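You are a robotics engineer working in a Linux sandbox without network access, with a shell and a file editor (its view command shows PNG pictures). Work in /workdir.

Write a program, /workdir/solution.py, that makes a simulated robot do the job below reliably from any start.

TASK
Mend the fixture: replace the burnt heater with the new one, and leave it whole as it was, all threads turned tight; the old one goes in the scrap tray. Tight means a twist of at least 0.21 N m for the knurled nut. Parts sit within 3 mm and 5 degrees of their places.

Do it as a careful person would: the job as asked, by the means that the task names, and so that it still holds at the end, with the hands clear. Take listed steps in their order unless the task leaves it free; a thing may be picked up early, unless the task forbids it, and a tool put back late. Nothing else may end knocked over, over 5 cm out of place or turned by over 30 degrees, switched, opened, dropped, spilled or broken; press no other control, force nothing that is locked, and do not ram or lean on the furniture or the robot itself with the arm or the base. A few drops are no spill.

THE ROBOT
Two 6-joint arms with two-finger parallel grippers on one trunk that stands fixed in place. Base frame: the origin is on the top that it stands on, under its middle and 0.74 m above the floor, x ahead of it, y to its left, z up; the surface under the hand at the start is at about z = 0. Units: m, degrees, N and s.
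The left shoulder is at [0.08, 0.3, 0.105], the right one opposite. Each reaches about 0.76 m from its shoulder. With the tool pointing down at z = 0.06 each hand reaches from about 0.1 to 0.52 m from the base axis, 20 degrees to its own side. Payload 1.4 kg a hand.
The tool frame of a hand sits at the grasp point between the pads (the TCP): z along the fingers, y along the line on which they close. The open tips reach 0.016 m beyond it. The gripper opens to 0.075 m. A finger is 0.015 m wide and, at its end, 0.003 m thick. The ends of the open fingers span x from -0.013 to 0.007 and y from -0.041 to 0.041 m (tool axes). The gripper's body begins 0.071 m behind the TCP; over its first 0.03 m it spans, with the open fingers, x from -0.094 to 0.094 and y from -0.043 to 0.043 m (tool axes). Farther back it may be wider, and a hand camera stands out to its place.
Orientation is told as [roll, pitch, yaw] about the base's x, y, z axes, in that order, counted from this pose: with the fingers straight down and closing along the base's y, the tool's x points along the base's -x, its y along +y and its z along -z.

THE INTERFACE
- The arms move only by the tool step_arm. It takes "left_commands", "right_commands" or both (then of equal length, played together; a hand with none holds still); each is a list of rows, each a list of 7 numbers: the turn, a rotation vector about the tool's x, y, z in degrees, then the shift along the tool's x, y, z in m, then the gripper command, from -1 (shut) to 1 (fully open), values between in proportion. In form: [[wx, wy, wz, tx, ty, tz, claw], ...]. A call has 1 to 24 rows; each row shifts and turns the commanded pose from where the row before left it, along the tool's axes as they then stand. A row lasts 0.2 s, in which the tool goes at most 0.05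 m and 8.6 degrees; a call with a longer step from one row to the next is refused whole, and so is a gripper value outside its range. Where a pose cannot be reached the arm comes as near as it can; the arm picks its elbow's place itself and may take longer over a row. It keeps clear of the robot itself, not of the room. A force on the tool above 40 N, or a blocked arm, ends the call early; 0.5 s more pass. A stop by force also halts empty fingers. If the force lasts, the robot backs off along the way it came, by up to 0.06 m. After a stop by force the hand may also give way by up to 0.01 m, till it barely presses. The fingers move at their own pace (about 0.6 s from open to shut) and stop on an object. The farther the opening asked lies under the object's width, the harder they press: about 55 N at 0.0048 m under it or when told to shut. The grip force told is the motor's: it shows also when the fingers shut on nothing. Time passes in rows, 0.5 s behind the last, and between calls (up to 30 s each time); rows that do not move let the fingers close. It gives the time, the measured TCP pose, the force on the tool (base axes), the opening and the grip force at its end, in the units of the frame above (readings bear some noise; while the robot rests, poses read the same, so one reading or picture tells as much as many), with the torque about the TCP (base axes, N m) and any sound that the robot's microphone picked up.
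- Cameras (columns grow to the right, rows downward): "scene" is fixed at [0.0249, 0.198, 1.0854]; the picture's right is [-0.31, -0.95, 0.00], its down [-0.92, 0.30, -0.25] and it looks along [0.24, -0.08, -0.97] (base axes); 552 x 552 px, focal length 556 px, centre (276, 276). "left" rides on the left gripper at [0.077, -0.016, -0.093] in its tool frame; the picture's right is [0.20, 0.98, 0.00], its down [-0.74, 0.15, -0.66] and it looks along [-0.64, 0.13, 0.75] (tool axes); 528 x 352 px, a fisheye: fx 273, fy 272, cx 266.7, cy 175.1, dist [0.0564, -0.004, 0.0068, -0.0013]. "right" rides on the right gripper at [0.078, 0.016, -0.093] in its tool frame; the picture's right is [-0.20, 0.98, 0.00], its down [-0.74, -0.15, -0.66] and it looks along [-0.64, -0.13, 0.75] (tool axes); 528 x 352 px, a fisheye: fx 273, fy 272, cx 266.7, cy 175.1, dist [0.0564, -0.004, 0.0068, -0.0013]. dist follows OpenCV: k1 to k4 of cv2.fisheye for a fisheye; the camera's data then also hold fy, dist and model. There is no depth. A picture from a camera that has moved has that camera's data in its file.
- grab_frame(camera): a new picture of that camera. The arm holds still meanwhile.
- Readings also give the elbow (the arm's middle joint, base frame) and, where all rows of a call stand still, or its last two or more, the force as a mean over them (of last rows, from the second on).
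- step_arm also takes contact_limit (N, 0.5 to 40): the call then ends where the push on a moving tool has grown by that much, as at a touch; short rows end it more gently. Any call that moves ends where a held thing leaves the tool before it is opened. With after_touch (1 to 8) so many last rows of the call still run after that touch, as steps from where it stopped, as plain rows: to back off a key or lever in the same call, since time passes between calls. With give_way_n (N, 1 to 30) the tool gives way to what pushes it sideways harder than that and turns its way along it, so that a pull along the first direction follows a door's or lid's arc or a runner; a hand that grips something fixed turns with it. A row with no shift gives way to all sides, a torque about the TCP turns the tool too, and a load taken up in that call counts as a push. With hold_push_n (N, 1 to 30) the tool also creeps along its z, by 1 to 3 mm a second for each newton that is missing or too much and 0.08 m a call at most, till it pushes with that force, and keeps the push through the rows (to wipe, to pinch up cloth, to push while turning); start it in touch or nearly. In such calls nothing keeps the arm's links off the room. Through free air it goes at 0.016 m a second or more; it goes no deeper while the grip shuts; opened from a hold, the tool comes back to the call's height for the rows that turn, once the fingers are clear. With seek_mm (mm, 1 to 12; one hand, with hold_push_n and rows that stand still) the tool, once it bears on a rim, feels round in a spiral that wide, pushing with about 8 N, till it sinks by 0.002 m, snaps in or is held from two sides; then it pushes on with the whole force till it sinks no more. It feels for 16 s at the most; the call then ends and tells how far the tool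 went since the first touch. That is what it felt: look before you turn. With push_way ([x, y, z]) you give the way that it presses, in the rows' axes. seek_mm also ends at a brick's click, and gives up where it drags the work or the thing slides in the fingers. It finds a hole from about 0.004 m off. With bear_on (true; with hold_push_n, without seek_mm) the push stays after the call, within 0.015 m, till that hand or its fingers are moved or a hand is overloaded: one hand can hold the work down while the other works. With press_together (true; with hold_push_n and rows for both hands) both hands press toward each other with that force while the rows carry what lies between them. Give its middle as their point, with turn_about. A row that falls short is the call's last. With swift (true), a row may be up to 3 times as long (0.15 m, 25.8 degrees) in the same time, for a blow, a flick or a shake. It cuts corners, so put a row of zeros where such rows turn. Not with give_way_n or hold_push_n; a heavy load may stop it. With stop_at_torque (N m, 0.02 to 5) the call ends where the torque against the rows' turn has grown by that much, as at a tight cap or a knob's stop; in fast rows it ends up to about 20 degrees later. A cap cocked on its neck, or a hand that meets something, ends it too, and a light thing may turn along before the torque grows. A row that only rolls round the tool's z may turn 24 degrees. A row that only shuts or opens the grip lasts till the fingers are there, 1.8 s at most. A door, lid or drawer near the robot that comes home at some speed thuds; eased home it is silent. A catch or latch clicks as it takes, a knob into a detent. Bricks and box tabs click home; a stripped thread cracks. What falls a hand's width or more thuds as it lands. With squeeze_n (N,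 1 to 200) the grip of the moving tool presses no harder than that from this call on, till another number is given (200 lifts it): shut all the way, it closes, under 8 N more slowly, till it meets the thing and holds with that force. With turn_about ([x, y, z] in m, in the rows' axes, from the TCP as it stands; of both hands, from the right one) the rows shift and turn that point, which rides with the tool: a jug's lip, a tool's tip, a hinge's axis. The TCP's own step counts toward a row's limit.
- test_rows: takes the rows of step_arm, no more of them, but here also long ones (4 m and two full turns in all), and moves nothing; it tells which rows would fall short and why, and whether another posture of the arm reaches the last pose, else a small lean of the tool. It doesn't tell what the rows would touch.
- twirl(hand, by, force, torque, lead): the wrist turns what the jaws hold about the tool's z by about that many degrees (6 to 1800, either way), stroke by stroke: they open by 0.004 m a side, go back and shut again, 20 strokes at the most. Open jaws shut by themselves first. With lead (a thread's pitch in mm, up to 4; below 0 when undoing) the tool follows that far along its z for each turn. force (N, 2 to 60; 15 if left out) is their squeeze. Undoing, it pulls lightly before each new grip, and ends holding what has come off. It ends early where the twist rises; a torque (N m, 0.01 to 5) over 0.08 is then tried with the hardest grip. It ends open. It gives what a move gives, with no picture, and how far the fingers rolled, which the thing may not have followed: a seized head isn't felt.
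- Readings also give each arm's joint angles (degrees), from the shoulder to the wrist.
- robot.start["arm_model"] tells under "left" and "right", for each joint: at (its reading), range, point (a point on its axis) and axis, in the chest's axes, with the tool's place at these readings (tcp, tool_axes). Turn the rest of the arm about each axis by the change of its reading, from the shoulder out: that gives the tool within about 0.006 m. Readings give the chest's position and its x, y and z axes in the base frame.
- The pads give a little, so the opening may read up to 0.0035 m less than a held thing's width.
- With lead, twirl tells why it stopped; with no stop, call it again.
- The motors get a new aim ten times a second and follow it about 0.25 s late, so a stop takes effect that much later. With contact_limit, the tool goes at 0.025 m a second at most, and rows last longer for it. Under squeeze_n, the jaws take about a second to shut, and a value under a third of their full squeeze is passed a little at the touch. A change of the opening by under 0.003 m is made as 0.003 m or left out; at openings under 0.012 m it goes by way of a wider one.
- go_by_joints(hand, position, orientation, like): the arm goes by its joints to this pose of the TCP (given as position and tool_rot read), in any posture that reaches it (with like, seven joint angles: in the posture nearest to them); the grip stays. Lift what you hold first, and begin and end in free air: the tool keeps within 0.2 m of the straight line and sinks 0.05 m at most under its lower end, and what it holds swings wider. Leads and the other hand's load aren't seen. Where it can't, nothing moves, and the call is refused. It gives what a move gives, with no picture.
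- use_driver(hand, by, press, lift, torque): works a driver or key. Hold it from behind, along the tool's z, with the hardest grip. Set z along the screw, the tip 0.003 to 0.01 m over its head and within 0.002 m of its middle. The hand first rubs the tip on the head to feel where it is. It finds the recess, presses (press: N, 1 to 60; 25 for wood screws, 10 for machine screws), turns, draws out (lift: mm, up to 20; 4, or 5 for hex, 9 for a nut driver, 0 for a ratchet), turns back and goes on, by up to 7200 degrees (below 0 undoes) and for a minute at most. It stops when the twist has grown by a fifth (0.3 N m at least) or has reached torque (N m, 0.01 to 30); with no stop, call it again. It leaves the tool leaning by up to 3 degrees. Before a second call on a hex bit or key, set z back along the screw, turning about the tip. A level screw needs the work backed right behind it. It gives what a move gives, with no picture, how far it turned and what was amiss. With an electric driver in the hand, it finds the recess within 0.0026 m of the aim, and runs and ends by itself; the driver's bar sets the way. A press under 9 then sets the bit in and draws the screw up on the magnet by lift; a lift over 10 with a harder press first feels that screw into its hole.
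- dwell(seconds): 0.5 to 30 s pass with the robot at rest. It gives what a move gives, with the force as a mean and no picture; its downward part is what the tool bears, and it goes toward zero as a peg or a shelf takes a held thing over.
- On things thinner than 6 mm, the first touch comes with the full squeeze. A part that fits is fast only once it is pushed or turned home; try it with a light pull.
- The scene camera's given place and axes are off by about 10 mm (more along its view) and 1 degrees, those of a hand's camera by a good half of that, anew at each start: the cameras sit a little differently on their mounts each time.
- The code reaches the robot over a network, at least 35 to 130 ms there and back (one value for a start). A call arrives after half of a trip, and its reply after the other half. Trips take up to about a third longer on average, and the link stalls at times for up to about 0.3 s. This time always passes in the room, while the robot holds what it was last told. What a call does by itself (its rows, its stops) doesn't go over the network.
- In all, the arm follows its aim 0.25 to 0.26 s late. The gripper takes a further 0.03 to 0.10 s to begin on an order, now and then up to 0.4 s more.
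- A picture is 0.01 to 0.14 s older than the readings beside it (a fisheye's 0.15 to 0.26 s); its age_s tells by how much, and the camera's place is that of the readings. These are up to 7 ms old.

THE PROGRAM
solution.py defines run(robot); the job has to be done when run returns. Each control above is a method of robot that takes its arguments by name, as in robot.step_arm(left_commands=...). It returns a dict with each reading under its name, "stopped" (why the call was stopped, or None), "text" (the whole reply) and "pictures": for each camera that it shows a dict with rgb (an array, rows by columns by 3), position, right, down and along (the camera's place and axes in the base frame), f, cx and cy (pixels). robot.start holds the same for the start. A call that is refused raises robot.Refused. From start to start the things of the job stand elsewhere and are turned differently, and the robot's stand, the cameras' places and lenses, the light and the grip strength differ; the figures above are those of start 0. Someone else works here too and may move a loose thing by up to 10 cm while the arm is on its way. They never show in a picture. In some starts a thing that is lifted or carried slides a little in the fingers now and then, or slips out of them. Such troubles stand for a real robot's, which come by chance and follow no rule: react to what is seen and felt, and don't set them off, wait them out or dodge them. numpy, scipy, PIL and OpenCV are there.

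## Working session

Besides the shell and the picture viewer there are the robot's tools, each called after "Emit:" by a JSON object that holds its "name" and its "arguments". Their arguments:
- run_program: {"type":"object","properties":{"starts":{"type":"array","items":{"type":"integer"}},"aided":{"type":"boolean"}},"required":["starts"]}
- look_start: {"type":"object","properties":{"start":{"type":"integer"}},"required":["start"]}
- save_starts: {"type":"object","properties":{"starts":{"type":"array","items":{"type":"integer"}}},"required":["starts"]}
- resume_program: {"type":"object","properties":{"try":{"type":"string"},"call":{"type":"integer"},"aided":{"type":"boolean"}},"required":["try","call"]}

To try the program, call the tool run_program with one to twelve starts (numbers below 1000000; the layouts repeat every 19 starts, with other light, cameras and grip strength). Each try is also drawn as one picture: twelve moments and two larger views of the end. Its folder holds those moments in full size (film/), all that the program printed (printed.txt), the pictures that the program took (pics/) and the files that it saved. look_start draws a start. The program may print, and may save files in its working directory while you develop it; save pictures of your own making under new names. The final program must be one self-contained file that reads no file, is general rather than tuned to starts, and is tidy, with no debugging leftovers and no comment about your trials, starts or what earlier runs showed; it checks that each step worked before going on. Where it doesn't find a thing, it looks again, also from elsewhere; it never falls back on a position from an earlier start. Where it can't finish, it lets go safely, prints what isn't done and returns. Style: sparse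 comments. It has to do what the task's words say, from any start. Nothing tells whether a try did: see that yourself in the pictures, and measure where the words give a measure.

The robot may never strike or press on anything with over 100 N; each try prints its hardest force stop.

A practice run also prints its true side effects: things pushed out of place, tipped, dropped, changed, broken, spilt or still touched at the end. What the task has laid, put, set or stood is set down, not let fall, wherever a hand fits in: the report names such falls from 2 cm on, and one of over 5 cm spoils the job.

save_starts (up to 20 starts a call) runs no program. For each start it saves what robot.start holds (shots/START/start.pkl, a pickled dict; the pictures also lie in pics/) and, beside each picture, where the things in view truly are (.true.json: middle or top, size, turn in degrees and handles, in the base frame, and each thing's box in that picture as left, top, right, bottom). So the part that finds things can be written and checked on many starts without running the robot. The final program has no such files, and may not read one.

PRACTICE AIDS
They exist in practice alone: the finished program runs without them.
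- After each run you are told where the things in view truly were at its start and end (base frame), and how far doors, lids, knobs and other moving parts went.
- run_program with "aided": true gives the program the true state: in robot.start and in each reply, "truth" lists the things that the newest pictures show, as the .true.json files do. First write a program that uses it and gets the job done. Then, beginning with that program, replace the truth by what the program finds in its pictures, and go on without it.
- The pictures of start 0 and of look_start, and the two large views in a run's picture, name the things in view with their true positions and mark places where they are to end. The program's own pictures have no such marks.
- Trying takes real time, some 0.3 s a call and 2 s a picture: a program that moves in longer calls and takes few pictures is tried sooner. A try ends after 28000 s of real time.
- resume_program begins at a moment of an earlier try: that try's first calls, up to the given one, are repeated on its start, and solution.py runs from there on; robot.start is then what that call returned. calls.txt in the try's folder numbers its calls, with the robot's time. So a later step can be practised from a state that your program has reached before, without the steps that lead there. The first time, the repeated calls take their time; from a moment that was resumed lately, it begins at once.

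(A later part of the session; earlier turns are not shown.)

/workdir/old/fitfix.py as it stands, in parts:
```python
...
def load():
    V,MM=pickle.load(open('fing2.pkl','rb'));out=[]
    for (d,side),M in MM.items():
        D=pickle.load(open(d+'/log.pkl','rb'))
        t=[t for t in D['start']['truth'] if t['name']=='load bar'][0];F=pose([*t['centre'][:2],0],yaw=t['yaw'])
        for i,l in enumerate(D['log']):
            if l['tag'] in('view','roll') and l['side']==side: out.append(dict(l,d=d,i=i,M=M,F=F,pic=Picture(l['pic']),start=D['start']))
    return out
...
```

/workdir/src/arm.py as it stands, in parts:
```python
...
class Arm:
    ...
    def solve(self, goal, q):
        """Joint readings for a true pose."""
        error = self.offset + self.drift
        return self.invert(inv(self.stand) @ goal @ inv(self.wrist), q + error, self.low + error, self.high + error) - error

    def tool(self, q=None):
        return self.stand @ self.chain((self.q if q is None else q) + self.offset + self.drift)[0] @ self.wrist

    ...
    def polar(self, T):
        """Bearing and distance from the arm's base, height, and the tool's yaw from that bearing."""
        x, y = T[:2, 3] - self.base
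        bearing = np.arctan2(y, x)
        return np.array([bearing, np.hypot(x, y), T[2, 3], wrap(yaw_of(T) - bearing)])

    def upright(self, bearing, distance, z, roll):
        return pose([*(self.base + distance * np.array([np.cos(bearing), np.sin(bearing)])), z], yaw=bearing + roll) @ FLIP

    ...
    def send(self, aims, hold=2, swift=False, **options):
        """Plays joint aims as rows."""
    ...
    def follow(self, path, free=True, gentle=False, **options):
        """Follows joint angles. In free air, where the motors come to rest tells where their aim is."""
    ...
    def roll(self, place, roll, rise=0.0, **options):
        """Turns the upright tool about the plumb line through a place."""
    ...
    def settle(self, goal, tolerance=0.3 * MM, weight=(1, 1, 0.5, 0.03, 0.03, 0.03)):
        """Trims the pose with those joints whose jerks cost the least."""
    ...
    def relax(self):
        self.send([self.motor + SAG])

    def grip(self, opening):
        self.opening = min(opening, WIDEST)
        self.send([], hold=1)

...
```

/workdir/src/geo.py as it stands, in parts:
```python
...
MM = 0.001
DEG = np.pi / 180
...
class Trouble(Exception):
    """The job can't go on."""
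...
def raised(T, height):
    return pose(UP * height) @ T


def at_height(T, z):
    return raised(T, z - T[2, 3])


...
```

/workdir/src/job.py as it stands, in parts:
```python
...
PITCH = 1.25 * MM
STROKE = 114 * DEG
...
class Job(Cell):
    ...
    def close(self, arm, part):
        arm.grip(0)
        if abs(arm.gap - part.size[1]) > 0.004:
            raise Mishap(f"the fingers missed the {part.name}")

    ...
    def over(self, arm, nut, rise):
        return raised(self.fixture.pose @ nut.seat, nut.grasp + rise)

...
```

```bash
cd /workdir && cat src/cell.py src/job.py
```

```text
# Seeing and going

TABLE = ((0.02, -0.72), (0.52, 0.72))


class Cell:
    """The arms and cameras, and what they know of the things."""

    def __init__(self, robot):
        self.arms, self.scene = [Arm(robot, "left"), Arm(robot, "right")], Overview(robot)
        self.belief, self.room = Belief(), Room()
        self.fixture, self.tray = make_fixture(), make_tray()
        self.nuts, self.bar, self.sink = [make_nut(post) for post in POSTS], make_bar(), make_sink()
        self.old, self.new = make_heater("burnt heater", "dark"), make_heater("new heater", "copper")
        self.seated, self.standing = [self.old, self.sink, self.bar, *self.nuts], []
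        self.belief.reset(self.scene, SCENE_SPREAD)
        for arm in self.arms:
            self.belief.reset(arm, ARM_SPREAD)

    def pose_of(self, part):
        return self.fixture.pose @ part.seat if part in self.seated else part.pose

    def shape_of(self, thing):
        parts = self.seated if thing is self.fixture else []
        return sum((part.shape.moved(part.seat) for part in parts), thing.shape)

    def stand(self, thing, place, shift=4, angle=3):
        thing.pose = place
        self.belief.reset(thing, [shift * MM, shift * MM, angle * DEG])
        if thing not in self.standing:
            self.standing.append(thing)

    def screen(self, eye, thing):
        """What may hide a thing, in the camera's frame."""
        others = [other for other in self.standing if other not in (thing, self.tray)]
        bulk = sum((self.shape_of(other).bulk().moved(other.pose) for other in others), Shape()).moved(inv(eye.camera()))
        if eye in self.arms:
            bulk += fingers(eye.gap, eye.mount[1, 3]).bulk(MM).moved(inv(eye.mount))
            if eye.load not in (None, thing):
                bulk += eye.load.shape.bulk(2 * MM).moved(inv(eye.mount) @ eye.load.hold)
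        return bulk

    def observe(self, eye, picture, thing):
        """Corrects the belief by a thing, if that shows about where it should."""
        guess, slack, _ = self.belief.expect(eye, thing)
        fit = match([(picture, self.shape_of(thing), self.screen(eye, thing))], guess, slack)
        seen = fit.found > 0.42 and fit.length > (60 if thing is self.fixture else 15)
        if seen:
            self.belief.update(eye, thing, fit)
        return seen

    def discover(self, eye, picture, thing, radius=None):
        """Looks for a thing round its last place, or else all over the table."""
        region = TABLE if radius is None else (thing.pose[:2, 3] - radius, thing.pose[:2, 3] + radius)
        shape, screen = self.shape_of(thing), self.screen(eye, thing)
        like, place, fit = search(picture, eye.camera(), thing, shape, screen, region)
        if like < 0.45 or min(norm(place[:2, 3] - arm.base) for arm in self.arms) > 0.5:
            return False
        twist = 0 if thing.pose is None else yaw_of(thing.pose) - yaw_of(place)
        twist = pose(yaw=twist - wrap(twist, thing.period) if thing.period else twist)
        if thing is not self.fixture or thing.pose is None:
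            self.stand(thing, place @ twist, 100, 20)
        guess, slack, _ = self.belief.expect(eye, thing)
        self.belief.update(eye, thing, Fit([(picture, shape, screen)], guess, slack, fit.view @ twist, (2, 2)))
        return True

    def look(self, arm):
        self.belief.age(arm)
        picture = arm.grab()
        if arm.load:
            self.check_hold(arm, picture)
        picture.anchored = self.fixture in self.standing and self.observe(arm, picture, self.fixture)
        if picture.anchored or arm.ready:
            self.room.carve(picture, arm.camera())
        return picture

    def check_hold(self, arm, picture):
        """Measures how the load sits between the fingers, where it may slide and swivel."""
        part = arm.load
        if abs(arm.gap - part.size[1]) > 0.005:
            raise Mishap(f"the {part.name} isn't held")
        sights = [(picture, part.shape, fingers(arm.gap, arm.mount[1, 3]).bulk(MM).moved(inv(arm.mount)))]
        guess, best = inv(arm.mount) @ part.hold, None
        pivot = np.eye(6) + np.block([[np.zeros((3, 3)), np.cross(np.eye(3), -UP * part.grasp).T], [np.zeros((3, 6))]])
        for shift, angle in ((1.5, 1.5), (6, 8)):
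            slack = pivot @ np.diag(np.square([shift * MM, 0.3 * MM, shift * MM, 0.4 * DEG, angle * DEG, 0.4 * DEG])) @ pivot.T
            fit = match(sights, guess, slack)
            if best is None or fit.found > best.found + 0.08:
                best = fit
        if best.found > 0.4:
            part.hold = arm.mount @ best.view
        return best

    def lookouts(self, near=None):
        """Pictures from one place after another."""
        yield self.scene, self.scene.grab()
        for arm in self.arms if near is None else self.nearest(near):
            if arm.load:
                continue
            for bearing, roll in ((0, 0), (0, -50), (50, 0), (50, 50)):
                self.engage(arm, False)
                self.travel(arm, arm.upright(bearing * DEG * arm.inward, 0.22, TRAVEL, roll * DEG * arm.inward))
                yield arm, self.look(arm)
                if roll == 0:
                    yield self.scene, self.scene.grab()

    def hunt(self, things, radius=None):
        missing = list(things)
        for eye, picture in self.lookouts(next((thing.pose for thing in [*things, self.fixture] if thing.pose is not None), None)):
            missing = [thing for thing in missing if not self.discover(eye, picture, thing, radius)]
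            if not missing:
                return
        raise Trouble("can't find the " + " or the ".join(thing.name for thing in missing))

    def nearest(self, place):
        return sorted(self.arms, key=lambda arm: norm(arm.base - place[:2, 3]))

    def rise(self, arm):
        tool = arm.tool()
        if tool[2, 3] < TRAVEL - 0.012:
            arm.move(pose([*tool[:2, 3], TRAVEL], yaw=yaw_of(tool)) @ FLIP)

    def travel(self, arm, goal):
        self.rise(arm)
        arm.swing(at_height(goal, TRAVEL))

    def withdraw(self, arm):
        self.travel(arm, arm.upright(0, 0.24, TRAVEL, 0))
        arm.out = False

    def engage(self, arm, exact=True):
        """Gets the other arm out of the way and, before exact work, sights this one in."""
        for other in self.arms:
            if other is not arm and other.out:
                self.withdraw(other)
        arm.out = True
        if exact and not arm.ready:
            self.sight_in(arm)

    def sight_in(self, arm):
        for roll in (40, -40, 0):
            self.travel(arm, arm.upright(10 * DEG * arm.inward, 0.23, TRAVEL, roll * DEG * arm.inward))
            if arm.find_mount():
                break
        else:
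            raise Trouble(f"the {arm.name} camera doesn't see its fingers")
        views = 0
        for back, roll in ((0.04, 0), (0.03, 55), (0.03, -55), (0.1, 0), (0, 80), (0, -80)):
            bearing, distance = arm.polar(self.fixture.pose)[:2]
            self.travel(arm, arm.upright(bearing, np.clip(distance - back, 0.19, 0.33), TRAVEL, roll * DEG))
            picture = self.look(arm)
            views += picture.anchored or self.discover(arm, picture, self.fixture, 0.08)
            if views == 3:
                break
        if views < 2:
            raise Trouble(f"the {arm.name} camera doesn't find the fixture")
        arm.ready = True

    def review(self):
        """Brings the loose things and the chart of free room up to date."""
        picture = self.scene.grab()
        self.observe(self.scene, picture, self.fixture)
        self.room.carve(picture, self.scene.camera())

    def chart(self, *ignored):
        things = [(thing, (self.shape_of(thing), thing.pose)) for thing in self.standing]
        self.room.chart([item for thing, item in things if thing not in ignored], [item for thing, item in things if thing in ignored])
# The job

PITCH = 1.25 * MM
STROKE = 114 * DEG
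NEAR = 0.03


class Job(Cell):
    def reaches(self, arm, place, height):
        distance = arm.polar(place)[1]
        return distance < 0.42 and arm.lean(raised(arm.upright(*arm.polar(place)[:3], 45 * DEG), height)) < 1.5 * DEG

    def arm_for(self, part, home):
        """The arm that takes a part: best one that can also bring it home."""
        main, other = self.nearest(self.fixture.pose)
        if part in self.seated:
            return self.server(part)
        wanted = self.server(part) if home == "seat" else self.nearest(self.tray.pose)[0]
        for arm in (wanted, *self.nearest(part.pose)):
            if self.reaches(arm, part.pose, part.grasp + NEAR):
                return arm
        return self.nearest(part.pose)[0]

    def server(self, part):
        """The arm that works at a part's seat."""
        main, seat = self.nearest(self.fixture.pose)[0], self.fixture.pose @ part.seat
        return main if main.polar(seat)[1] < 0.39 else self.nearest(seat)[0]

    def plan_grasp(self, arm, part):
        """The part's pose in the tool's frame for the easiest grasp; long parts are best taken as before."""
        place = self.pose_of(part)
        self.chart(self.fixture if part in self.seated else part)
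        scores = []
        for twist in np.arange(0, 2 * np.pi - 0.01, part.period or 15 * DEG):
            hold = inv(pose(UP * part.grasp, yaw=twist) @ FLIP)
            tool = place @ inv(hold)
            score = self.room.ease(arm, tool[None, :3, 3], yaw_of(tool), part.size[1] + 0.02)[0]
            if part.hold is not None and part.period > np.pi / 2 and norm(turn_of(inv(hold) @ part.hold)) < 1:
                score += 0.015
            scores.append((score - 0.01 * (arm.lean(raised(tool, NEAR)) / DEG - 1).clip(0) if score > -np.inf else score, hold))
        score, hold = max(scores, key=lambda item: item[0])
        if score == -np.inf:
            raise Trouble(f"the {part.name} is out of reach")
        return hold

    def sight(self, arm, part):
        """Looks at a part; a loose one that has been moved is looked for."""
        picture = self.look(arm)
        if part in self.seated:
            if not picture.anchored:
                raise Mishap("the fixture doesn't show")
            return
        self.belief.doubt(part, 2, 2)
        if not self.observe(arm, picture, part):
            if not self.discover(arm, picture, part, 0.14):
                self.rise(arm)
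                self.hunt([part], 0.16)
            raise Mishap(f"the {part.name} wasn't where expected")

    def approach(self, arm, part, hold):
        """Brings the open fingers round a part."""
        def goal():
            return self.pose_of(part) @ inv(hold)

        arm.opening = WIDEST
        self.travel(arm, goal())
        self.sight(arm, part)
        arm.move(raised(goal(), NEAR))
        self.sight(arm, part)
        arm.grip(part.size[1] + 0.017)
        arm.settle(raised(goal(), NEAR), MM)
        arm.move(goal(), 0.008)
        self.sight(arm, part)
        arm.settle(goal(), 0.7 * MM)

    def close(self, arm, part):
        arm.grip(0)
        if abs(arm.gap - part.size[1]) > 0.004:
            raise Mishap(f"the fingers missed the {part.name}")

    def adopt(self, arm, part, hold):
        (self.seated if part in self.seated else self.standing).remove(part)
        arm.load, part.hold = part, hold

    def take(self, arm, part):
        self.engage(arm)
        hold = self.plan_grasp(arm, part)
        self.approach(arm, part, hold)
        entry = part.entry if part in self.seated else 0
        if entry and part in self.nuts:
            hold = self.unscrew(arm, part)
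        else:
            self.close(arm, part)
            arm.relax()
            hold = pose(apply(inv(arm.tool()), self.pose_of(part)[:3, 3]) * [1, 0, 1], hold[:3, :3])
        self.adopt(arm, part, hold)
        arm.move(raised(arm.tool(), entry + 0.012), 0.005, free=False)
        arm.move(raised(arm.tool(), 0.01), 0.005)
        self.look(arm)

    def over(self, arm, nut, rise):
        return raised(self.fixture.pose @ nut.seat, nut.grasp + rise)

    def stuck(self, arm):
        """Tells by a light pull whether the held nut is on its thread; if so, the pull is let go."""
        aim, z = arm.aim, arm.tool()[2, 3]
        arm.move(raised(arm.tool(), 0.008), 0.004, free=False)
        if arm.tool()[2, 3] - z > 0.004:
            return False
        arm.send([aim])
        return True

    def unscrew(self, arm, nut):
        rise = 0
        for stroke in range(20):
            place = self.over(arm, nut, min(rise, 0.004))
            arm.roll(place, -STROKE)
            if stroke % 3 == 0:
                self.sight(arm, nut)
                place = self.over(arm, nut, min(rise, 0.004))
            arm.settle(arm.upright(*arm.polar(place)[:3], -STROKE), 1.2 * MM)
            self.close(arm, nut)
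            hold = pose([0, 0, arm.tool()[2, 3] - nut.seat[2, 3] - rise]) @ FLIP
            arm.roll(place, STROKE, MM, free=False)
            rise = min(rise + PITCH * STROKE / np.pi, nut.entry)
            if stroke >= 5 and not self.stuck(arm):
                return hold
            arm.grip(nut.size[1] + 0.015)
        raise Trouble("a nut doesn't come off")

    def let_go(self, arm, place=None):
        part = arm.load
        arm.relax()
        arm.grip(part.size[1] + 0.015)
        arm.load = None
        if place is None:
            self.seated.append(part)
        else:
            self.stand(part, place)
        arm.move(raised(arm.tool(), NEAR), 0.008)
        arm.grip(WIDEST)

    def set_down(self, arm, place):
        """Lowers the load till it stands at a place."""
        part = arm.load
        self.travel(arm, place @ inv(part.hold))
        arm.move(raised(place @ inv(part.hold), NEAR))
        self.look(arm)
        goal = place @ inv(part.hold)
        arm.move(raised(goal, 0.008), 0.008)
        arm.settle(raised(goal, 0.008), 1.5 * MM)
        for depth in np.arange(4, 17, 3) * MM:
            arm.move(raised(goal, -depth), 0.004, free=False)
            if arm.tool()[2, 3] > goal[2, 3] - depth + 2.5 * MM:
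                break
        landed = arm.tool() @ part.hold
        self.let_go(arm, pose([*landed[:2, 3], place[2, 3]], yaw=yaw_of(landed)))
        self.sight(arm, part)

    def park(self, arm, shared=False):
        part, other = arm.load, next(other for other in self.arms if other is not arm)
        self.review()
        self.chart()
        for tool in self.room.spots(arm, part, other, shared):
            if arm.lean(raised(tool, NEAR)) < DEG:
                twist = yaw_of(FLIP @ part.hold)
                return self.set_down(arm, pose([*tool[:2, 3], 0], yaw=yaw_of(tool) + twist))
        raise Trouble(f"there is no room to put the {part.name} down")

    def scrap(self, arm):
        self.travel(arm, arm.upright(*arm.polar(self.tray.pose)[:3], 0))
        self.sight(arm, self.tray)
        place = raised(self.tray.pose, TRAY_FLOOR)
        options = [place @ pose(yaw=k * np.pi / 2) for k in range(4)]
        self.set_down(arm, min(options, key=lambda option: abs(arm.polar(option @ inv(arm.load.hold))[3])))

    def insert(self, arm):
        """Lowers the load into its seat, or a nut onto its stud."""
        part = arm.load
        twists = np.arange(0, 2 * np.pi - 0.01, part.period or 15 * DEG)
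        rolls = [arm.polar(self.fixture.pose @ part.seat @ pose(yaw=twist) @ inv(part.hold))[3] for twist in twists]
        if part in self.nuts:
            twist = twists[np.argmin(np.abs(np.array(rolls) - 95 * DEG))]
        else:
            twist = 0 if part.period > np.pi / 2 and abs(rolls[0]) < 108 * DEG else twists[np.argmin(np.abs(rolls))]
        seat = part.seat @ pose(yaw=twist)

        def goal(height):
            return raised(self.fixture.pose @ seat @ inv(part.hold), height)

        def height():
            return (inv(self.fixture.pose @ seat) @ arm.tool() @ part.hold)[2, 3]

        weight = (1, 1, 0.3, 0.02, 0.02, 0.02 + 0.3 * part.size[0])
        self.travel(arm, goal(0))
        self.look(arm)
        for _ in range(4):
            arm.move(goal(part.entry + 0.014), 0.012)
            self.look(arm)
            arm.move(goal(part.entry + 0.004), 0.005)
            arm.settle(goal(part.entry + 0.004), weight=weight)
            self.look(arm)
            arm.settle(goal(part.entry + 0.004), weight=weight)
            arm.move(goal(part.entry - 0.006), 0.003, free=False)
            for radius in (1.2 * MM, 2.2 * MM):
                if height() < part.entry - 0.002:
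                    break
                angles = np.linspace(0, 2 * np.pi, 11)
                ring = [pose([radius * np.cos(a), radius * np.sin(a), 0]) @ goal(part.entry - 0.006) for a in angles]
                arm.follow(arm.trace([*ring, goal(part.entry - 0.006)]), free=False)
            if height() < part.entry - 0.002:
                if part in self.nuts:
                    return
                arm.move(goal(-0.004), 0.003, free=False)
                if height() < 0.002:
                    part.seat = seat
                    return
            arm.move(goal(part.entry + 0.008), 0.004, free=False)
        raise Mishap(f"the {part.name} doesn't go in")

    def screw_on(self, arm, nut):
        raise Trouble("todo")

    def bring(self, part, home):
        """One try at getting a part nearer to its home: the table, the tray or its seat."""
        arm = next((arm for arm in self.arms if arm.load is part), None)
        if arm is None:
            arm = self.arm_for(part, home)
            self.take(arm, part)
        if home == "tray" and self.reaches(arm, self.tray.pose, part.grasp + 2 * NEAR):
            self.scrap(arm)
        elif home == "seat" and arm is self.server(part):
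            self.insert(arm)
            if part in self.nuts:
                self.screw_on(arm, part)
            else:
                self.let_go(arm)
        else:
            self.park(arm, home != "table")
            return home == "table"
        return True

    def step(self, part, home):
        for _ in range(6):
            try:
                if self.bring(part, home):
                    return
            except Mishap as mishap:
                print(f"{part.name}: {mishap}")
                for arm in self.arms:
                    if arm.out:
                        if not arm.load:
                            arm.grip(max(arm.opening, arm.gap + 0.015))
                        self.rise(arm)
        raise Trouble(f"the {part.name} doesn't get to the {home}")

    def survey(self):
        picture = self.scene.grab()
        if not self.discover(self.scene, picture, self.fixture):
            self.hunt([self.fixture])
        missing = [thing for thing in (self.tray, self.new) if not self.discover(self.scene, picture, thing)]
        self.engage(self.nearest(self.fixture.pose)[0])
        self.room.carve(picture, self.scene.camera())
        if missing:
            self.hunt(missing)

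    def steps(self):
        out = [(part, "table") for part in (*self.nuts, self.bar, self.sink)]
        return [*out, (self.old, "tray"), *((part, "seat") for part in (self.new, self.sink, self.bar, *self.nuts))]
```

```bash
cd /workdir && cat devtop.py build.py; ls runs
```

```text
import pickle, time, sys, base64, zlib, io, traceback
np.set_printoptions(linewidth=200, suppress=True, precision=1)
LOG = []
class Spy:
    def __init__(s, robot):
        s.r = robot; s.n = 0; s.start = robot.start; s.Refused = robot.Refused; s.last = robot.start; s.truth = robot.start.get('truth')
    def __getattr__(s, k):
        if k.startswith('__'): raise AttributeError(k)
        f = getattr(s.r, k)
        def g(**kw):
            out = f(**kw); s.n += 1
            if 't' in out: s.last = out
            LOG.append(('call', s.n, k, kw, {a: b for a, b in out.items() if a != 'pictures'}))
            if k == 'grab_frame':
                s.pic = out['pictures'][kw['camera']]; s.truth = out.get('truth')
                LOG.append(('raw', s.n, kw['camera'], s.pic))
            if out.get('stopped') or 'out of reach' in out['text']: print('  !', s.n, k, out.get('stopped'), [l[:200] for l in out['text'].split('\n') if 'reach' in l])
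            for l in out['text'].split('\n'):
                if 'sound' in l or 'heard' in l: print('  ~', s.n, l[:200])
            return out
        return g
CLASSES = {c.__name__: c for c in (Shape, Arm, Thing, Overview, Belief, Room, Job)}
class Out(pickle.Pickler):
    def persistent_id(s, o):
        if isinstance(o, Spy): return 'robot'
        if isinstance(o, type) and CLASSES.get(o.__name__) is o: return o.__name__
    def reducer_override(s, o):
        if CLASSES.get(type(o).__name__) is type(o): return object.__new__, (type(o),), {k: (None if k == 'distances' else v) for k, v in o.__dict__.items()}
        return NotImplemented
class In(pickle.Unpickler):
    def persistent_load(s, i): return R if i == 'robot' else CLASSES[i]
def checkpoint(job, name, extra=None):
    b = io.BytesIO(); Out(b).dump((job, R.n, name, extra)); open(f'ck_{name}_{R.n}.bin', 'wb').write(zlib.compress(b.getvalue()))
def traced(cls, name, show):
    f = getattr(cls, name)
    def g(*a, **k):
        before = show(*a, **k)
        if before is not None and not hasattr(before, 'send'): print(R.n, '%.0fs' % R.last['t'], before); return f(*a, **k)
        if before is None: return f(*a, **k)
        next(before); out = f(*a, **k)
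        try: before.send(out)
        except StopIteration: pass
        return out
    setattr(cls, name, g)
FITS = []
_match = match
def match(*a):
    f = _match(*a); FITS.append(f); del FITS[:-3]; return f
def rel(job, eye, thing): return inv(thing.pose) @ (eye.tool() if eye in job.arms else eye.camera())
def s_observe(job, eye, picture, thing):
    before = rel(job, eye, thing); seen = yield
    f = FITS[-1]; after = rel(job, eye, thing)
    print('   ', R.n, eye.name[0], thing.name, 'seen' if seen else 'NOT SEEN', '%.2f/%d' % (f.found, f.length), 'd', (after - before)[:3, 3] / MM, turn_of(after @ inv(before)) / DEG, 'at', after[:3, 3] / MM)
    LOG.append(('fit', R.n, thing.name, dict(view=f.view, info=f.info, found=f.found, camera=eye.camera(), pose=thing.pose, seated=[(p.name, p.seat) for p in job.seated], gap=getattr(eye, 'gap', 0), mount=getattr(eye, 'mount', None), q=getattr(eye, 'q', None), load=eye.load and (eye.load.name, eye.load.hold), truth=R.truth)))
def s_discover(job, eye, picture, thing, radius=None):
    ok = yield
    print('   ', R.n, eye.name[0], 'search', thing.name, (thing.pose[:2, 3] / MM, round(yaw_of(thing.pose) / DEG)) if ok else 'NONE')
def s_hold(job, arm, picture):
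    before = arm.load.hold; f = yield
    h = arm.load.hold
    print('   ', R.n, 'hold %.2f/%d' % (f.found, f.length), h[:3, 3] / MM, turn_of(h @ inv(before)) / DEG)
    LOG.append(('hold', R.n, arm.load.name, dict(view=f.view, found=f.found, gap=arm.gap, mount=arm.mount)))
def s_mount(arm):
    ok = yield
    print('   ', R.n, 'mount', ok, '%.2f' % FITS[-1].found, nudge_of(arm.mount @ inv(arm.told_mount)) / np.r_[[MM] * 3, [DEG] * 3])
def s_move(arm, goal, step=0.025, **o):
    yield
    if o.get('free') is False: print('   ', R.n, 'contact move err', (arm.tool() - goal)[:3, 3] / MM, turn_of(arm.tool() @ inv(goal)) / DEG, 'z %.1f' % (arm.tool()[2, 3] / MM))
def s_settle(arm, goal, *a, **o):
    n = R.n; yield
    print('   ', R.n, 'settled in', R.n - n, (arm.tool() - goal)[:3, 3] / MM, turn_of(arm.tool() @ inv(goal)) / DEG)
def s_roll(arm, place, roll, *a, **o):
    yield
    if o.get('free') is False: print('   ', R.n, 'rolled to %.1f' % (arm.polar(arm.tool())[3] / DEG), 'lag %.2f' % ((arm.aim - arm.motor)[5] / DEG), (arm.tool() - place)[:3, 3] / MM, 'Tz', R.last[arm.name + '_torque'][2], 'gap', arm.gap)
traced(Cell, 'observe', s_observe); traced(Cell, 'discover', s_discover); traced(Cell, 'check_hold', s_hold); traced(Arm, 'find_mount', s_mount)
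traced(Arm, 'move', s_move); traced(Arm, 'settle', s_settle); traced(Arm, 'roll', s_roll)
traced(Job, 'take', lambda j, a, p: f'TAKE {p.name} {a.name}')
traced(Job, 'set_down', lambda j, a, p: f'SET DOWN {a.load.name} {p[:3,3]/MM} {yaw_of(p)/DEG:.0f}')
traced(Job, 'insert', lambda j, a: f'INSERT {a.load.name}')
traced(Job, 'let_go', lambda j, a, *r: f'LET GO {a.load.name}')
def run(robot):
    global R
    R = Spy(robot); t0 = time.time()
    try:
        if RESUME: job, R.n, name, extra = In(io.BytesIO(zlib.decompress(base64.b64decode(RESUME)))).load()
        else: job, name = Job(R), None
        work(job, name)
    except Exception: traceback.print_exc(file=sys.stdout)
    finally:
        print('calls', R.n, 'sim', R.last['t'], 'real %.0f' % (time.time() - t0))
        pickle.dump(LOG, open('log.pkl', 'wb'))
def work(job, name):
    if name is None: job.survey()
    for i, (part, home) in list(enumerate(job.steps()))[int(name or 0):]:
        checkpoint(job, str(i)); print('STEP', i, part.name, home)
        job.step(part, home)
"""build.py [--resume RUN STEP] files... : dev build; build.py --final"""
import sys,base64,zlib
parts='geo arm parts belief find room cell job'.split()
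src='\n\n'.join(open(f'src/{p}.py').read() for p in parts)
args=sys.argv[1:]
if args[:1]==['--final']: src+='\n\n'+open('src/main.py').read();args=[]
elif args[:1]==['--resume']:
    import glob
    f=glob.glob(f'runs/{args[1]}/ck_{args[2]}_*.bin')[0];print('resume at call',f.split('_')[-1][:-4])
    src+='\n\nRESUME=%r\n'%base64.b64encode(open(f,'rb').read()).decode();args=args[3:]
else: src+='\n\nRESUME=None\n'
for f in args: src+='\n\n'+open(f).read()
open('solution.py','w').write(src)
002_start0
003_start0
004_start1
004_start5
005_start1
005_start5
006_start0
006_start13
006_start5
006_start8
007_start0
008_start0
009_start0
012_start0
012_start12
012_start18
012_start3
012_start5
012_start8
```

```bash
cd /workdir && ls runs/012_start3 && sed -n '398,408p' runs/012_start3/calls.txt | cut -c1-200 && tail -n 60 runs/012_start3/printed.txt | cut -c1-220
```

```text
calls.txt
ck_0_17.bin
ck_1_100.bin
ck_2_180.bin
ck_3_214.bin
ck_4_245.bin
ck_5_276.bin
ck_6_326.bin
ck_7_363.bin
ck_8_403.bin
film
film.png
log.pkl
pics
printed.txt
solution.py
398 731.4 s step_arm
399 734.2 s step_arm
400 735.5 s step_arm
401 736.6 s step_arm
402 738.8 s step_arm
403 739.9 s step_arm
404 741.6 s step_arm
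405 744.1 s step_arm
406 744.2 s grab_frame
407 746.9 s step_arm
408 747.1 s grab_frame
    368 r load bar seen 0.79/199 d [-0.8  0.5  0.1] [ 0.   0.  -0.1] at [-1.5  0.6 48.7]
    373 settled in 4 [-0.5 -0.7 -1.6] [ 0.1 -0.3  0.4]
    375 r fixture seen 0.57/206 d [ 0.1 -0.4  0.5] [-0.  -0.1  0.1] at [157.4 169.6  19.2]
    375 r load bar seen 0.74/223 d [ 0.5  0.2 -0.2] [-0.   0.  -0.1] at [ 0.2 -0.3 18.9]
    375 settled in 0 [ 0.4 -0.1  0.4] [ 0.  -0.1 -0.1]
    378 contact move err [-0.1  0.1 -2.1] [-0.2  0.1 -0. ] z 28.7
    380 hold 0.68/143 [-0.  -0.1 18.2] [0.6 0.4 0. ]
    380 r fixture seen 0.52/261 d [ 0.   0.3 -0. ] [ 0.1 -0.   0. ] at [157.3 170.   37.1]
380 698s INSERT load bar
    383 hold 0.80/143 [-0.7 -0.2 18.5] [0.5 0.1 0.1]
    383 r fixture seen 0.63/96 d [-0.1 -0.1  0.2] [ 0.1 -0.  -0.1] at [  1.1  -0.8 160.5]
    385 hold 0.61/144 [-0.5 -0.1 18.3] [ 0.1 -0.1 -0.1]
    385 r fixture seen 0.83/97 d [ 0.4 -0.4 -0.8] [-0. -0. -0.] at [  1.3   1.1 125.8]
    390 settled in 4 [1.6 0.8 1.1] [ 0.7 -0.2 -0.1]
    391 hold 0.81/145 [-0.9 -0.2 18.6] [ 0.3 -0.   0. ]
    391 r fixture seen 0.72/125 d [ 0.1 -0.4 -0.4] [ 0.1 -0.1  0. ] at [  0.4  -2.6 118.7]
    395 settled in 4 [-0.   0.2  1.2] [ 0.9 -0.5 -0.3]
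    396 contact move err [-1.5 -1.8  5.6] [ 0.1 -0.  -0.2] z 113.9
    399 contact move err [-0.2  0.3  2.7] [ 0.3 -0.2 -0.1] z 91.0
399 734s LET GO load bar
STEP 8 nut seat
403 740s TAKE nut right
    406 r fixture seen 0.58/511 d [0.4 0.3 0.9] [-0.1 -0.1 -0.1] at [ 99.9 120.9 159.1]
    406 r nut seen 0.73/41 d [ 0.2 -0.4  0. ] [ 0. -0. -0.] at [  0.5  -0.7 159.1]
    408 r fixture seen 0.56/352 d [ 0.2 -0.4  0.4] [-0.  -0.2 -0.1] at [ 99.5 122.3  51.4]
    408 r nut seen 0.66/71 d [-0.3  0.4  0. ] [0.  0.  0.1] at [-0.8  0.7 51.5]
    409 settled in 0 [-0.9 -0.1 -0.8] [0.  0.  0.2]
    411 r fixture seen 0.56/312 d [0.1 0.3 0.2] [ 0.1 -0.   0.1] at [ 99.9 121.8  21.9]
    411 r nut seen 0.54/89 d [-0.1  0.1 -0.1] [-0.  -0.   0.3] at [-0.3  0.6 21.8]
    411 settled in 0 [-0.6  0.1 -0.2] [0.1 0.  0.4]
    414 contact move err [-0.8 -0.7  0.1] [-0.2  0.1 -0. ] z 33.6
    416 hold 0.53/71 [ 0.3 -0.1 21.1] [-0.   0.8 -0. ]
    416 r fixture seen 0.56/412 d [-0.2  0.3 -0.1] [ 0.2 -0.  -0. ] at [ 99.2 122.7  43.7]
416 758s INSERT nut
    419 hold 0.56/72 [ 0.2 -0.2 21.4] [-0.1  0.3 -0. ]
    419 r fixture seen 0.61/306 d [ 0.4 -0.5  0.2] [-0.1 -0.1 -0. ] at [-79.5  -0.2 156.3]
    421 hold 0.46/72 [ 0.3 -0.2 21.2] [-0.2 -0.2 -0. ]
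    421 r fixture seen 0.61/313 d [ 0.   0.  -0.6] [0.1 0.  0.1] at [-79.8   0.4 132.3]
    426 settled in 4 [-0.   0.2 -2. ] [-0.1  0.6 -0.7]
    427 hold 0.48/72 [ 0.3 -0.2 21.2] [-0.1 -0.1 -0. ]
    427 r fixture seen 0.62/299 d [-0.2 -0.   0.3] [-0. -0. -0.] at [-79.9  -0.  118.9]
    428 settled in 1 [-0.1 -0.   0.7] [0.  0.3 0.1]
    429 contact move err [ 0.5 -0.   2.9] [0.  0.  0.1] z 113.7
Traceback (most recent call last):
  File "solution.py", line 1389, in run
    work(job, name)
    ~~~~^^^^^^^^^^^
  File "solution.py", line 1398, in work
    job.step(part, home)
    ~~~~~~~~^^^^^^^^^^^^
  File "solution.py", line 1274, in step
    if self.bring(part, home):
       ~~~~~~~~~~^^^^^^^^^^^^
  File "solution.py", line 1263, in bring
    self.screw_on(arm, part)
    ~~~~~~~~~~~~~^^^^^^^^^^^
  File "solution.py", line 1250, in screw_on
    raise Trouble("todo")
<run_path>.Trouble: todo
calls 429 sim 778.9 real 577
```

```bash
cd /workdir && head -n 75 runs/012_start3/printed.txt | cut -c1-200; cat exp2.py | head -60
```

```text
    1 s search fixture (array([ 340.7, -260.1]), 91)
    1 s search tray (array([ 317.1, -524.3]), 90)
    1 s search new heater (array([ 340. , -407.4]), 85)
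    11 mount True 0.75 [-5.8  0.8 10.6  0.   0.2 -0.5]
    13 r fixture seen 0.59/575 d [-14.1   7.    1.7] [ 4.  -1.1 -2.2] at [-20.6  45.7 162.2]
    15 r fixture seen 0.58/574 d [-1.6  2.4 -1.3] [ 0.2  0.1 -0.1] at [ -6.3  32.4 158.8]
    17 r fixture seen 0.61/549 d [0.2 1.1 0.2] [ 0.3 -0.2  0.3] at [ -4.1  33.2 161.6]
STEP 0 nut table
17 25s TAKE nut right
    19 r fixture seen 0.57/593 d [ 1.1 -1.4  0.6] [-0.  -0.1 -0.1] at [-79.3  -3.9 159.5]
    21 r fixture seen 0.57/625 d [-0.1 -0.2 -0.6] [ 0.1 -0.   0. ] at [-80.7  -2.1 136.9]
    25 settled in 3 [-0.8  0.1  0.4] [ 0.2  0.1 -0. ]
    27 r fixture seen 0.57/671 d [-0.1 -0.6  0.8] [-0.1 -0.   0.1] at [-80.4  -0.3 107. ]
    27 settled in 0 [ 0.3 -0.4  0. ] [ 0.1 -0.2  0.1]
    29 r fixture seen 0.49/404 d [ 0.6 -0.9  0.4] [ 0.1 -0.2 -0. ] at [-80.1  -1.8 107.8]
    33 settled in 4 [ 1.4 -0.3  2.7] [-0.7 -0.7 -0.3]
    35 rolled to 113.3 lag -1.17 [-1.4 -0.4  3.4] Tz -0.08 gap 0.0287
    37 settled in 0 [-0.6 -0.1 -2.1] [-0.1  0.   0.1]
    39 rolled to 112.5 lag -1.77 [-1.4  0.3 -0.8] Tz -0.09 gap 0.0284
    41 settled in 0 [-0.1  0.5  0.6] [0.1 0.2 0.1]
    43 rolled to 112.5 lag -1.86 [-0.9 -0.6  1.1] Tz -0.11 gap 0.0284
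    46 r fixture seen 0.43/392 d [0.4 0.4 0.3] [ 0.2 -0.2 -0.1] at [-79.8  -0.2 108.6]
    46 settled in 0 [ 0.2  0.3 -0.8] [ 0.1  0.1 -0.3]
    48 rolled to 112.2 lag -2.35 [-1.1 -0.5  0.4] Tz -0.07 gap 0.0287
    50 settled in 0 [ 1.  -0.3  0.8] [ 0.1 -0.1  0.1]
    52 rolled to 112.4 lag -2.13 [-1.4 -0.3  0.7] Tz -0.07 gap 0.0287
    54 settled in 0 [-0.3  0.8  0.2] [ 0.   0.  -0.1]
    56 rolled to 112.6 lag -1.89 [-1.2 -0.7  0.7] Tz -0.09 gap 0.0287
    57 contact move err [-0.6  0.5 -7.5] [0.1 0.3 0.9] z 112.1
    61 r fixture seen 0.45/379 d [0.2 0.3 0.4] [ 0.1 -0.1 -0.1] at [-79.6   0.2 111.6]
    61 settled in 0 [-0.2  0.4  0.6] [-0.1 -0.1  0.1]
    63 rolled to 112.9 lag -1.63 [-1.3 -0.4  1.5] Tz -0.09 gap 0.0287
    64 contact move err [-0.5  0.1 -7.3] [0.2 0.2 0.4] z 113.2
    67 settled in 0 [0.5 0.5 0.8] [-0.1  0.1 -0. ]
    69 rolled to 112.8 lag -1.66 [-1.1 -1.   1.3] Tz -0.09 gap 0.029
    70 contact move err [-0.4  0.3 -7.7] [0.1 0.3 0.8] z 112.6
    73 settled in 0 [-0.1  0.7 -0.2] [0.2 0.1 0.1]
    75 rolled to 113.2 lag -1.34 [-1.1 -1.2  0.3] Tz -0.11 gap 0.029
    76 contact move err [-0.6 -0.3 -7.4] [0.2 0.3 0.7] z 111.8
    80 r fixture seen 0.45/382 d [ 0.1  0.5 -0.1] [ 0.1 -0.2 -0.1] at [-80.    0.6 109.9]
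    80 settled in 0 [-0.6  0.  -1.1] [ 0.1  0.3 -0.3]
    82 rolled to 113.1 lag -1.13 [-1.4  0.3 -0.7] Tz -0.05 gap 0.0287
    83 contact move err [-1.  -0.2 -1.6] [-0.   0.4  0.6] z 116.7
    84 contact move err [-0.9 -0.4  0.3] [-0.   0.1  0.2] z 139.7
    86 hold 0.55/74 [ 0.4 -0.2 17.5] [-0.1  0.6 -0. ]
    86 r fixture seen 0.65/277 d [ 0.8 -0.5  0.2] [-0.3 -0.2  0.1] at [-79.4   2.9 147.8]
    87 s fixture seen 0.49/337 d [-0.7 -0.6 -1.2] [ 0.1 -0.1 -0.1] at [-493.7  248.7  859. ]
87 181s SET DOWN nut [ 210. -150.    0.] 60
    91 hold 0.54/74 [ 0.7 -0.1 17.1] [-0.2  0.3 -0. ]
    91 r fixture seen 0.59/434 d [-1.  -3.3 -0.3] [ 0.4 -0.2  0.2] at [ 96.5 120.3  47.2]
    94 settled in 2 [0.1 0.  0.3] [ 0.2 -0.4 -0.2]
    95 contact move err [-1.3 -1.   4.8] [-0.2  0.1 -0.1] z 18.0
95 196s LET GO nut
    100 r fixture seen 0.57/365 d [-0.6  0.2 -0.2] [ 0.2 -0.   0. ] at [ 97.6 120.6  49.6]
    100 r nut seen 0.63/73 d [-0.1 -0.2 -0.2] [-0.  -0.   0.2] at [-1.3 -1.7 49.4]
STEP 1 nut table
100 202s TAKE nut right
    103 r fixture seen 0.59/551 d [0.7 0.2 0.1] [-0.2  0.1 -0.1] at [ 81.8  -0.2 159.9]
    105 r fixture seen 0.60/602 d [-0.2  0.4 -0.8] [ 0.   0.1 -0. ] at [ 80.6  -1.4 136.2]
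    109 settled in 3 [-0.5 -0.5 -0.3] [ 0.1 -0.   0.4]
    111 r fixture seen 0.59/678 d [ 0.1 -0.2  0.4] [-0.1  0.  -0.1] at [ 79.1  -0.2 106.8]
    112 settled in 1 [-0.3  0.2 -0.5] [ 0.5  0.  -0.3]
    114 r fixture seen 0.61/444 d [ 0.6  0.5 -0.6] [0.1 0.  0.1] at [ 80.4   0.4 106.3]
    114 settled in 0 [-0.4  0.4 -0.7] [-0.  -0.   0.3]
    116 rolled to 112.3 lag -2.14 [-0.6 -1.6 -0.1] Tz -0.08 gap 0.029
    118 settled in 0 [-0.5 -0.7  0.8] [-0.1  0.   0.2]
    120 rolled to 112.9 lag -1.47 [-1.3 -1.1  0.9] Tz -0.07 gap 0.029
    122 settled in 0 [-0.5 -0.3  0.3] [ 0.2 -0.2 -0.1]
    124 rolled to 112.2 lag -2.24 [-1.  -1.1  0.6] Tz -0.12 gap 0.029
    127 r fixture seen 0.54/441 d [ 0.6  0.3 -1.2] [0.2 0.3 0.1] at [ 81.   -0.7 109. ]
    128 settled in 1 [-1.   0.1 -0.1] [-0.5  0.1 -0.3]
    130 rolled to 112.8 lag -1.64 [-0.6 -1.5  0.3] Tz -0.1 gap 0.029
    132 settled in 0 [-0.4  0.5 -0.3] [-0.   0.3 -0. ]
    134 rolled to 113.0 lag -1.69 [-0.3 -1.3  0.6] Tz -0.09 gap 0.0287
    136 settled in 0 [-0.2 -0.   0.5] [ 0.1 -0.2 -0.1]
def run(robot):
    try: work(Spy(robot))
    finally: dump()
def work(robot):
    print(list(robot.start))
    def show(tag,r,pic=True):
        s=''
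        if pic:
            T=robot.grab_frame(camera='left')['truth'];s=[(t['centre'][2],t['yaw']) for t in T if 'nut' in t['name']]
        print(tag,r['t'],r['left_position'],r['left_tool_rot'],'roll',r['left_joint angles'][6],'gap',r['left_finger_gap'],r['left_grasp_force'],'F',r['left_wrist_force'],'T',r['left_torque'],r['stopped'],r.get('fingers rolled'),r.get('strokes'),s)
    show('start',robot.start)
    def rows(n,w,g,dz=0,**k): return robot.step_arm(left_commands=[[0,0,w,0,0,dz,g]]*n,**k)
    op=.04/.075*2-1
    show('back',rows(4,22,op))
    show('shut',rows(1,0,-1))
    for k in range(3): show('turn',rows(1,-5,-1),k==2)
    show('turn',rows(8,-22,-1))
    for k in range(3):
        show('open',rows(1,0,op),False);show('back',rows(9,22,op),False);show('shut',rows(1,0,-1),False);show('turn',rows(9,-22,-1))
    show('open',rows(1,0,op),False);show('back',rows(5,22,op),False)
    show('twirl',robot.twirl(hand='left',by=-360,force=25))
    show('twirl',robot.twirl(hand='left',by=-360,force=25,lead=1))
```

```bash
cd /workdir && python3 -c "
import pickle
L=pickle.load(open('runs/012_start3/log.pkl','rb'))
c=[e for e in L if e[0]=='call']
e=[x for x in c if x[2]=='grab_frame'][-1]
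for t in e[4]['truth']: print(t)
print(e[4]['text'])
print(c[-1][4]['text'])
print(c[-1][4].keys())
"; sed -n '1,30p' runs/012_start3/calls.txt
```

```text
{'name': 'new heater', 'centre': [0.35, -0.25, 0.032], 'size': [0.032, 0.032, 0.028], 'yaw': -90.0, 'tilt': 0, 'foot_top_z': [0.018, 0.046]}
{'name': 'sample heat sink', 'centre': [0.35, -0.251, 0.06], 'size': [0.112, 0.054, 0.027], 'yaw': -90.0, 'tilt': 0, 'foot_top_z': [0.046, 0.073]}
{'name': 'load bar', 'centre': [0.35, -0.251, 0.079], 'size': [0.188, 0.026, 0.012], 'yaw': -90.0, 'tilt': 0, 'foot_top_z': [0.073, 0.085]}
{'name': 'knurled nut', 'centre': [0.35, -0.33, 0.11], 'size': [0.03, 0.03, 0.024], 'yaw': 2.0, 'tilt': 1, 'foot_top_z': [0.098, 0.122]}
{'name': 'mend scrap', 'top': [0.318, -0.509, 0.004], 'size': [0.124, 0.094], 'yaw': 89.0}
{'name': 'scrap tray', 'centre': [0.318, -0.509, 0.014], 'size': [0.13, 0.1, 0.028], 'yaw': 89.0, 'tilt': 0, 'foot_top_z': [0.0, 0.028]}
{'name': 'solder spool', 'centre': [0.64, 0.24, 0.02], 'size': [0.054, 0.054, 0.04], 'yaw': -70.0, 'tilt': 0, 'foot_top_z': [0.0, 0.04]}
{'name': 'fixture leaflet', 'centre': [0.581, -0.164, 0.133], 'size': [0.42, 0.193, 0.265], 'yaw': -85.0, 'tilt': 0, 'foot_top_z': [0.0, 0.265]}
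taken
t: 778.9
left_position: [0.3964, 0.2942, 0.1107]
left_tool_rot: [-0.6, 0.3, 0.2]
left_wrist_force: [-0.3, -0.9, 0.1]
left_mean force: [0.11, 0.16, -0.13]
left_torque: [0.0, 0.02, 0.01]
left_finger_gap: 0.0751
left_grasp_force: 0.1
left_joint angles: [0.6, 24.5, 0.0, 78.0, 77.8, 89.4, 0.8]
left_elbow: [0.19, 0.2991, 0.345]
right_position: [0.3534, -0.329, 0.1184]
right_tool_rot: [-4.7, 1.2, 92.8]
right_wrist_force: [6.2, 0.7, 5.0]
right_mean force: [6.96, -0.18, 4.74]
right_torque: [0.07, 0.54, 0.01]
right_finger_gap: 0.029
right_grasp_force: 55.4
right_joint angles: [3.7, 0.0, 0.0, 106.5, 68.8, 91.3, -89.3]
right_elbow: [0.0799, -0.2988, 0.369]
right joints allow a turn about the tool's z of: [220.0, -20.0]
chest position: [0.0001, -0.0002, 0.1048]
chest axes: [[1.0, 0.0, 0.0], [0.0, 1.0, 0.0], [0.0, 0.0, 1.0]]
dict_keys(['stopped', 'text', 't', 'left_position', 'left_tool_rot', 'left_wrist_force', 'left_mean force', 'left_torque', 'left_finger_gap', 'left_grasp_force', 'left_joint angles', 'left_elbow', 'right_position', 'right_tool_rot', 'right_wrist_force', 'right_mean force', 'right_torque', 'right_finger_gap', 'right_grasp_force', 'right_joint angles', 'right_elbow', "right joints allow a turn about the tool's z of", 'chest position', 'chest axes', 'truth'])
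1 0.2 s grab_frame
2 4.0 s step_arm
3 6.9 s step_arm
4 8.2 s step_arm
5 8.3 s grab_frame
6 9.4 s step_arm
7 9.5 s grab_frame
8 11.0 s step_arm
9 11.1 s grab_frame
10 12.2 s step_arm
11 12.3 s grab_frame
12 16.6 s step_arm
13 16.8 s grab_frame
14 20.5 s step_arm
15 20.6 s grab_frame
16 25.3 s step_arm
17 25.4 s grab_frame
18 28.6 s step_arm
19 28.7 s grab_frame
20 30.5 s step_arm
21 30.7 s grab_frame
22 31.9 s step_arm
23 33.4 s step_arm
24 34.8 s step_arm
25 36.3 s step_arm
26 38.5 s step_arm
27 38.7 s grab_frame
28 42.2 s step_arm
29 42.3 s grab_frame
30 44.1 s step_arm
```

```bash
cd /workdir && cat > exp3.py <<'EOF'
def tell(tag, arm, pic=True):
    s = ''
    r = R.last
    line = f"{tag} roll {arm.polar(arm.tool())[3]/DEG:.1f} lag {(arm.aim-arm.motor)[5]/DEG:.2f} z {arm.tool()[2,3]/MM:.1f} T {r[arm.name+'_torque']} F {r.get(arm.name+'_mean force')} gap {arm.gap} gf {r[arm.name+'_grasp_force']}"
    if pic:
        T = R.grab_frame(camera=arm.name)['truth']
        s = [(t['centre'], t['yaw'], t['tilt']) for t in T if 'nut' in t['name'] or 'bar' in t['name']]
    print(R.n, line, s)
def screw_on(self, arm, nut):
    tell('start', arm)
    rise = 0.007
    top = arm.tool()[2, 3]
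    arm.send([], hold=1, squeeze_n=15)
    for stroke in range(13):
        place = self.over(arm, nut, min(rise, 0.004))
        if stroke:
            arm.roll(place, STROKE)
            arm.settle(arm.upright(*arm.polar(place)[:3], STROKE), 1.2 * MM)
            self.close(arm, nut)
            place = raised(place, -0.002)
        else:
            place = at_height(place, top - 0.003)
        try: arm.roll(place, -STROKE, -1.6 * MM, free=False)
        except Mishap as m: print('stop', m)
        rise = max(0, rise - PITCH * STROKE / np.pi)
        tell(f'stroke {stroke}', arm)
        arm.relax()
        arm.grip(nut.size[1] + 0.015)
        if not stroke: arm.load = None; self.seated.append(nut)
    place = self.over(arm, nut, 0)
    arm.roll(place, 60 * DEG)
    arm.settle(arm.upright(*arm.polar(place)[:3], 60 * DEG), 0.7 * MM)
    arm.opening = 0; arm.send([], hold=1, squeeze_n=200); arm.send([], hold=3)
    tell('hard', arm)
    q0 = arm.motor.copy(); aim0 = arm.aim.copy()
    p = arm.polar(arm.tool()); path0 = arm.q.copy()
    for k in range(1, 41):
        d = k if k < 20 else 20 + 3 * (k - 20)
        q = arm.solve(arm.upright(*p[:3], p[3] - d * DEG), path0)
        try: arm.follow([q], free=False)
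        except Mishap as m: print('stop', m)
        tell(f'tight {d}', arm, k % 2 == 0)
    raise Trouble('end')
Job.screw_on = screw_on
EOF
python3 build.py --resume 012_start3 8 devtop.py exp3.py
```

```text
resume at call 403
```

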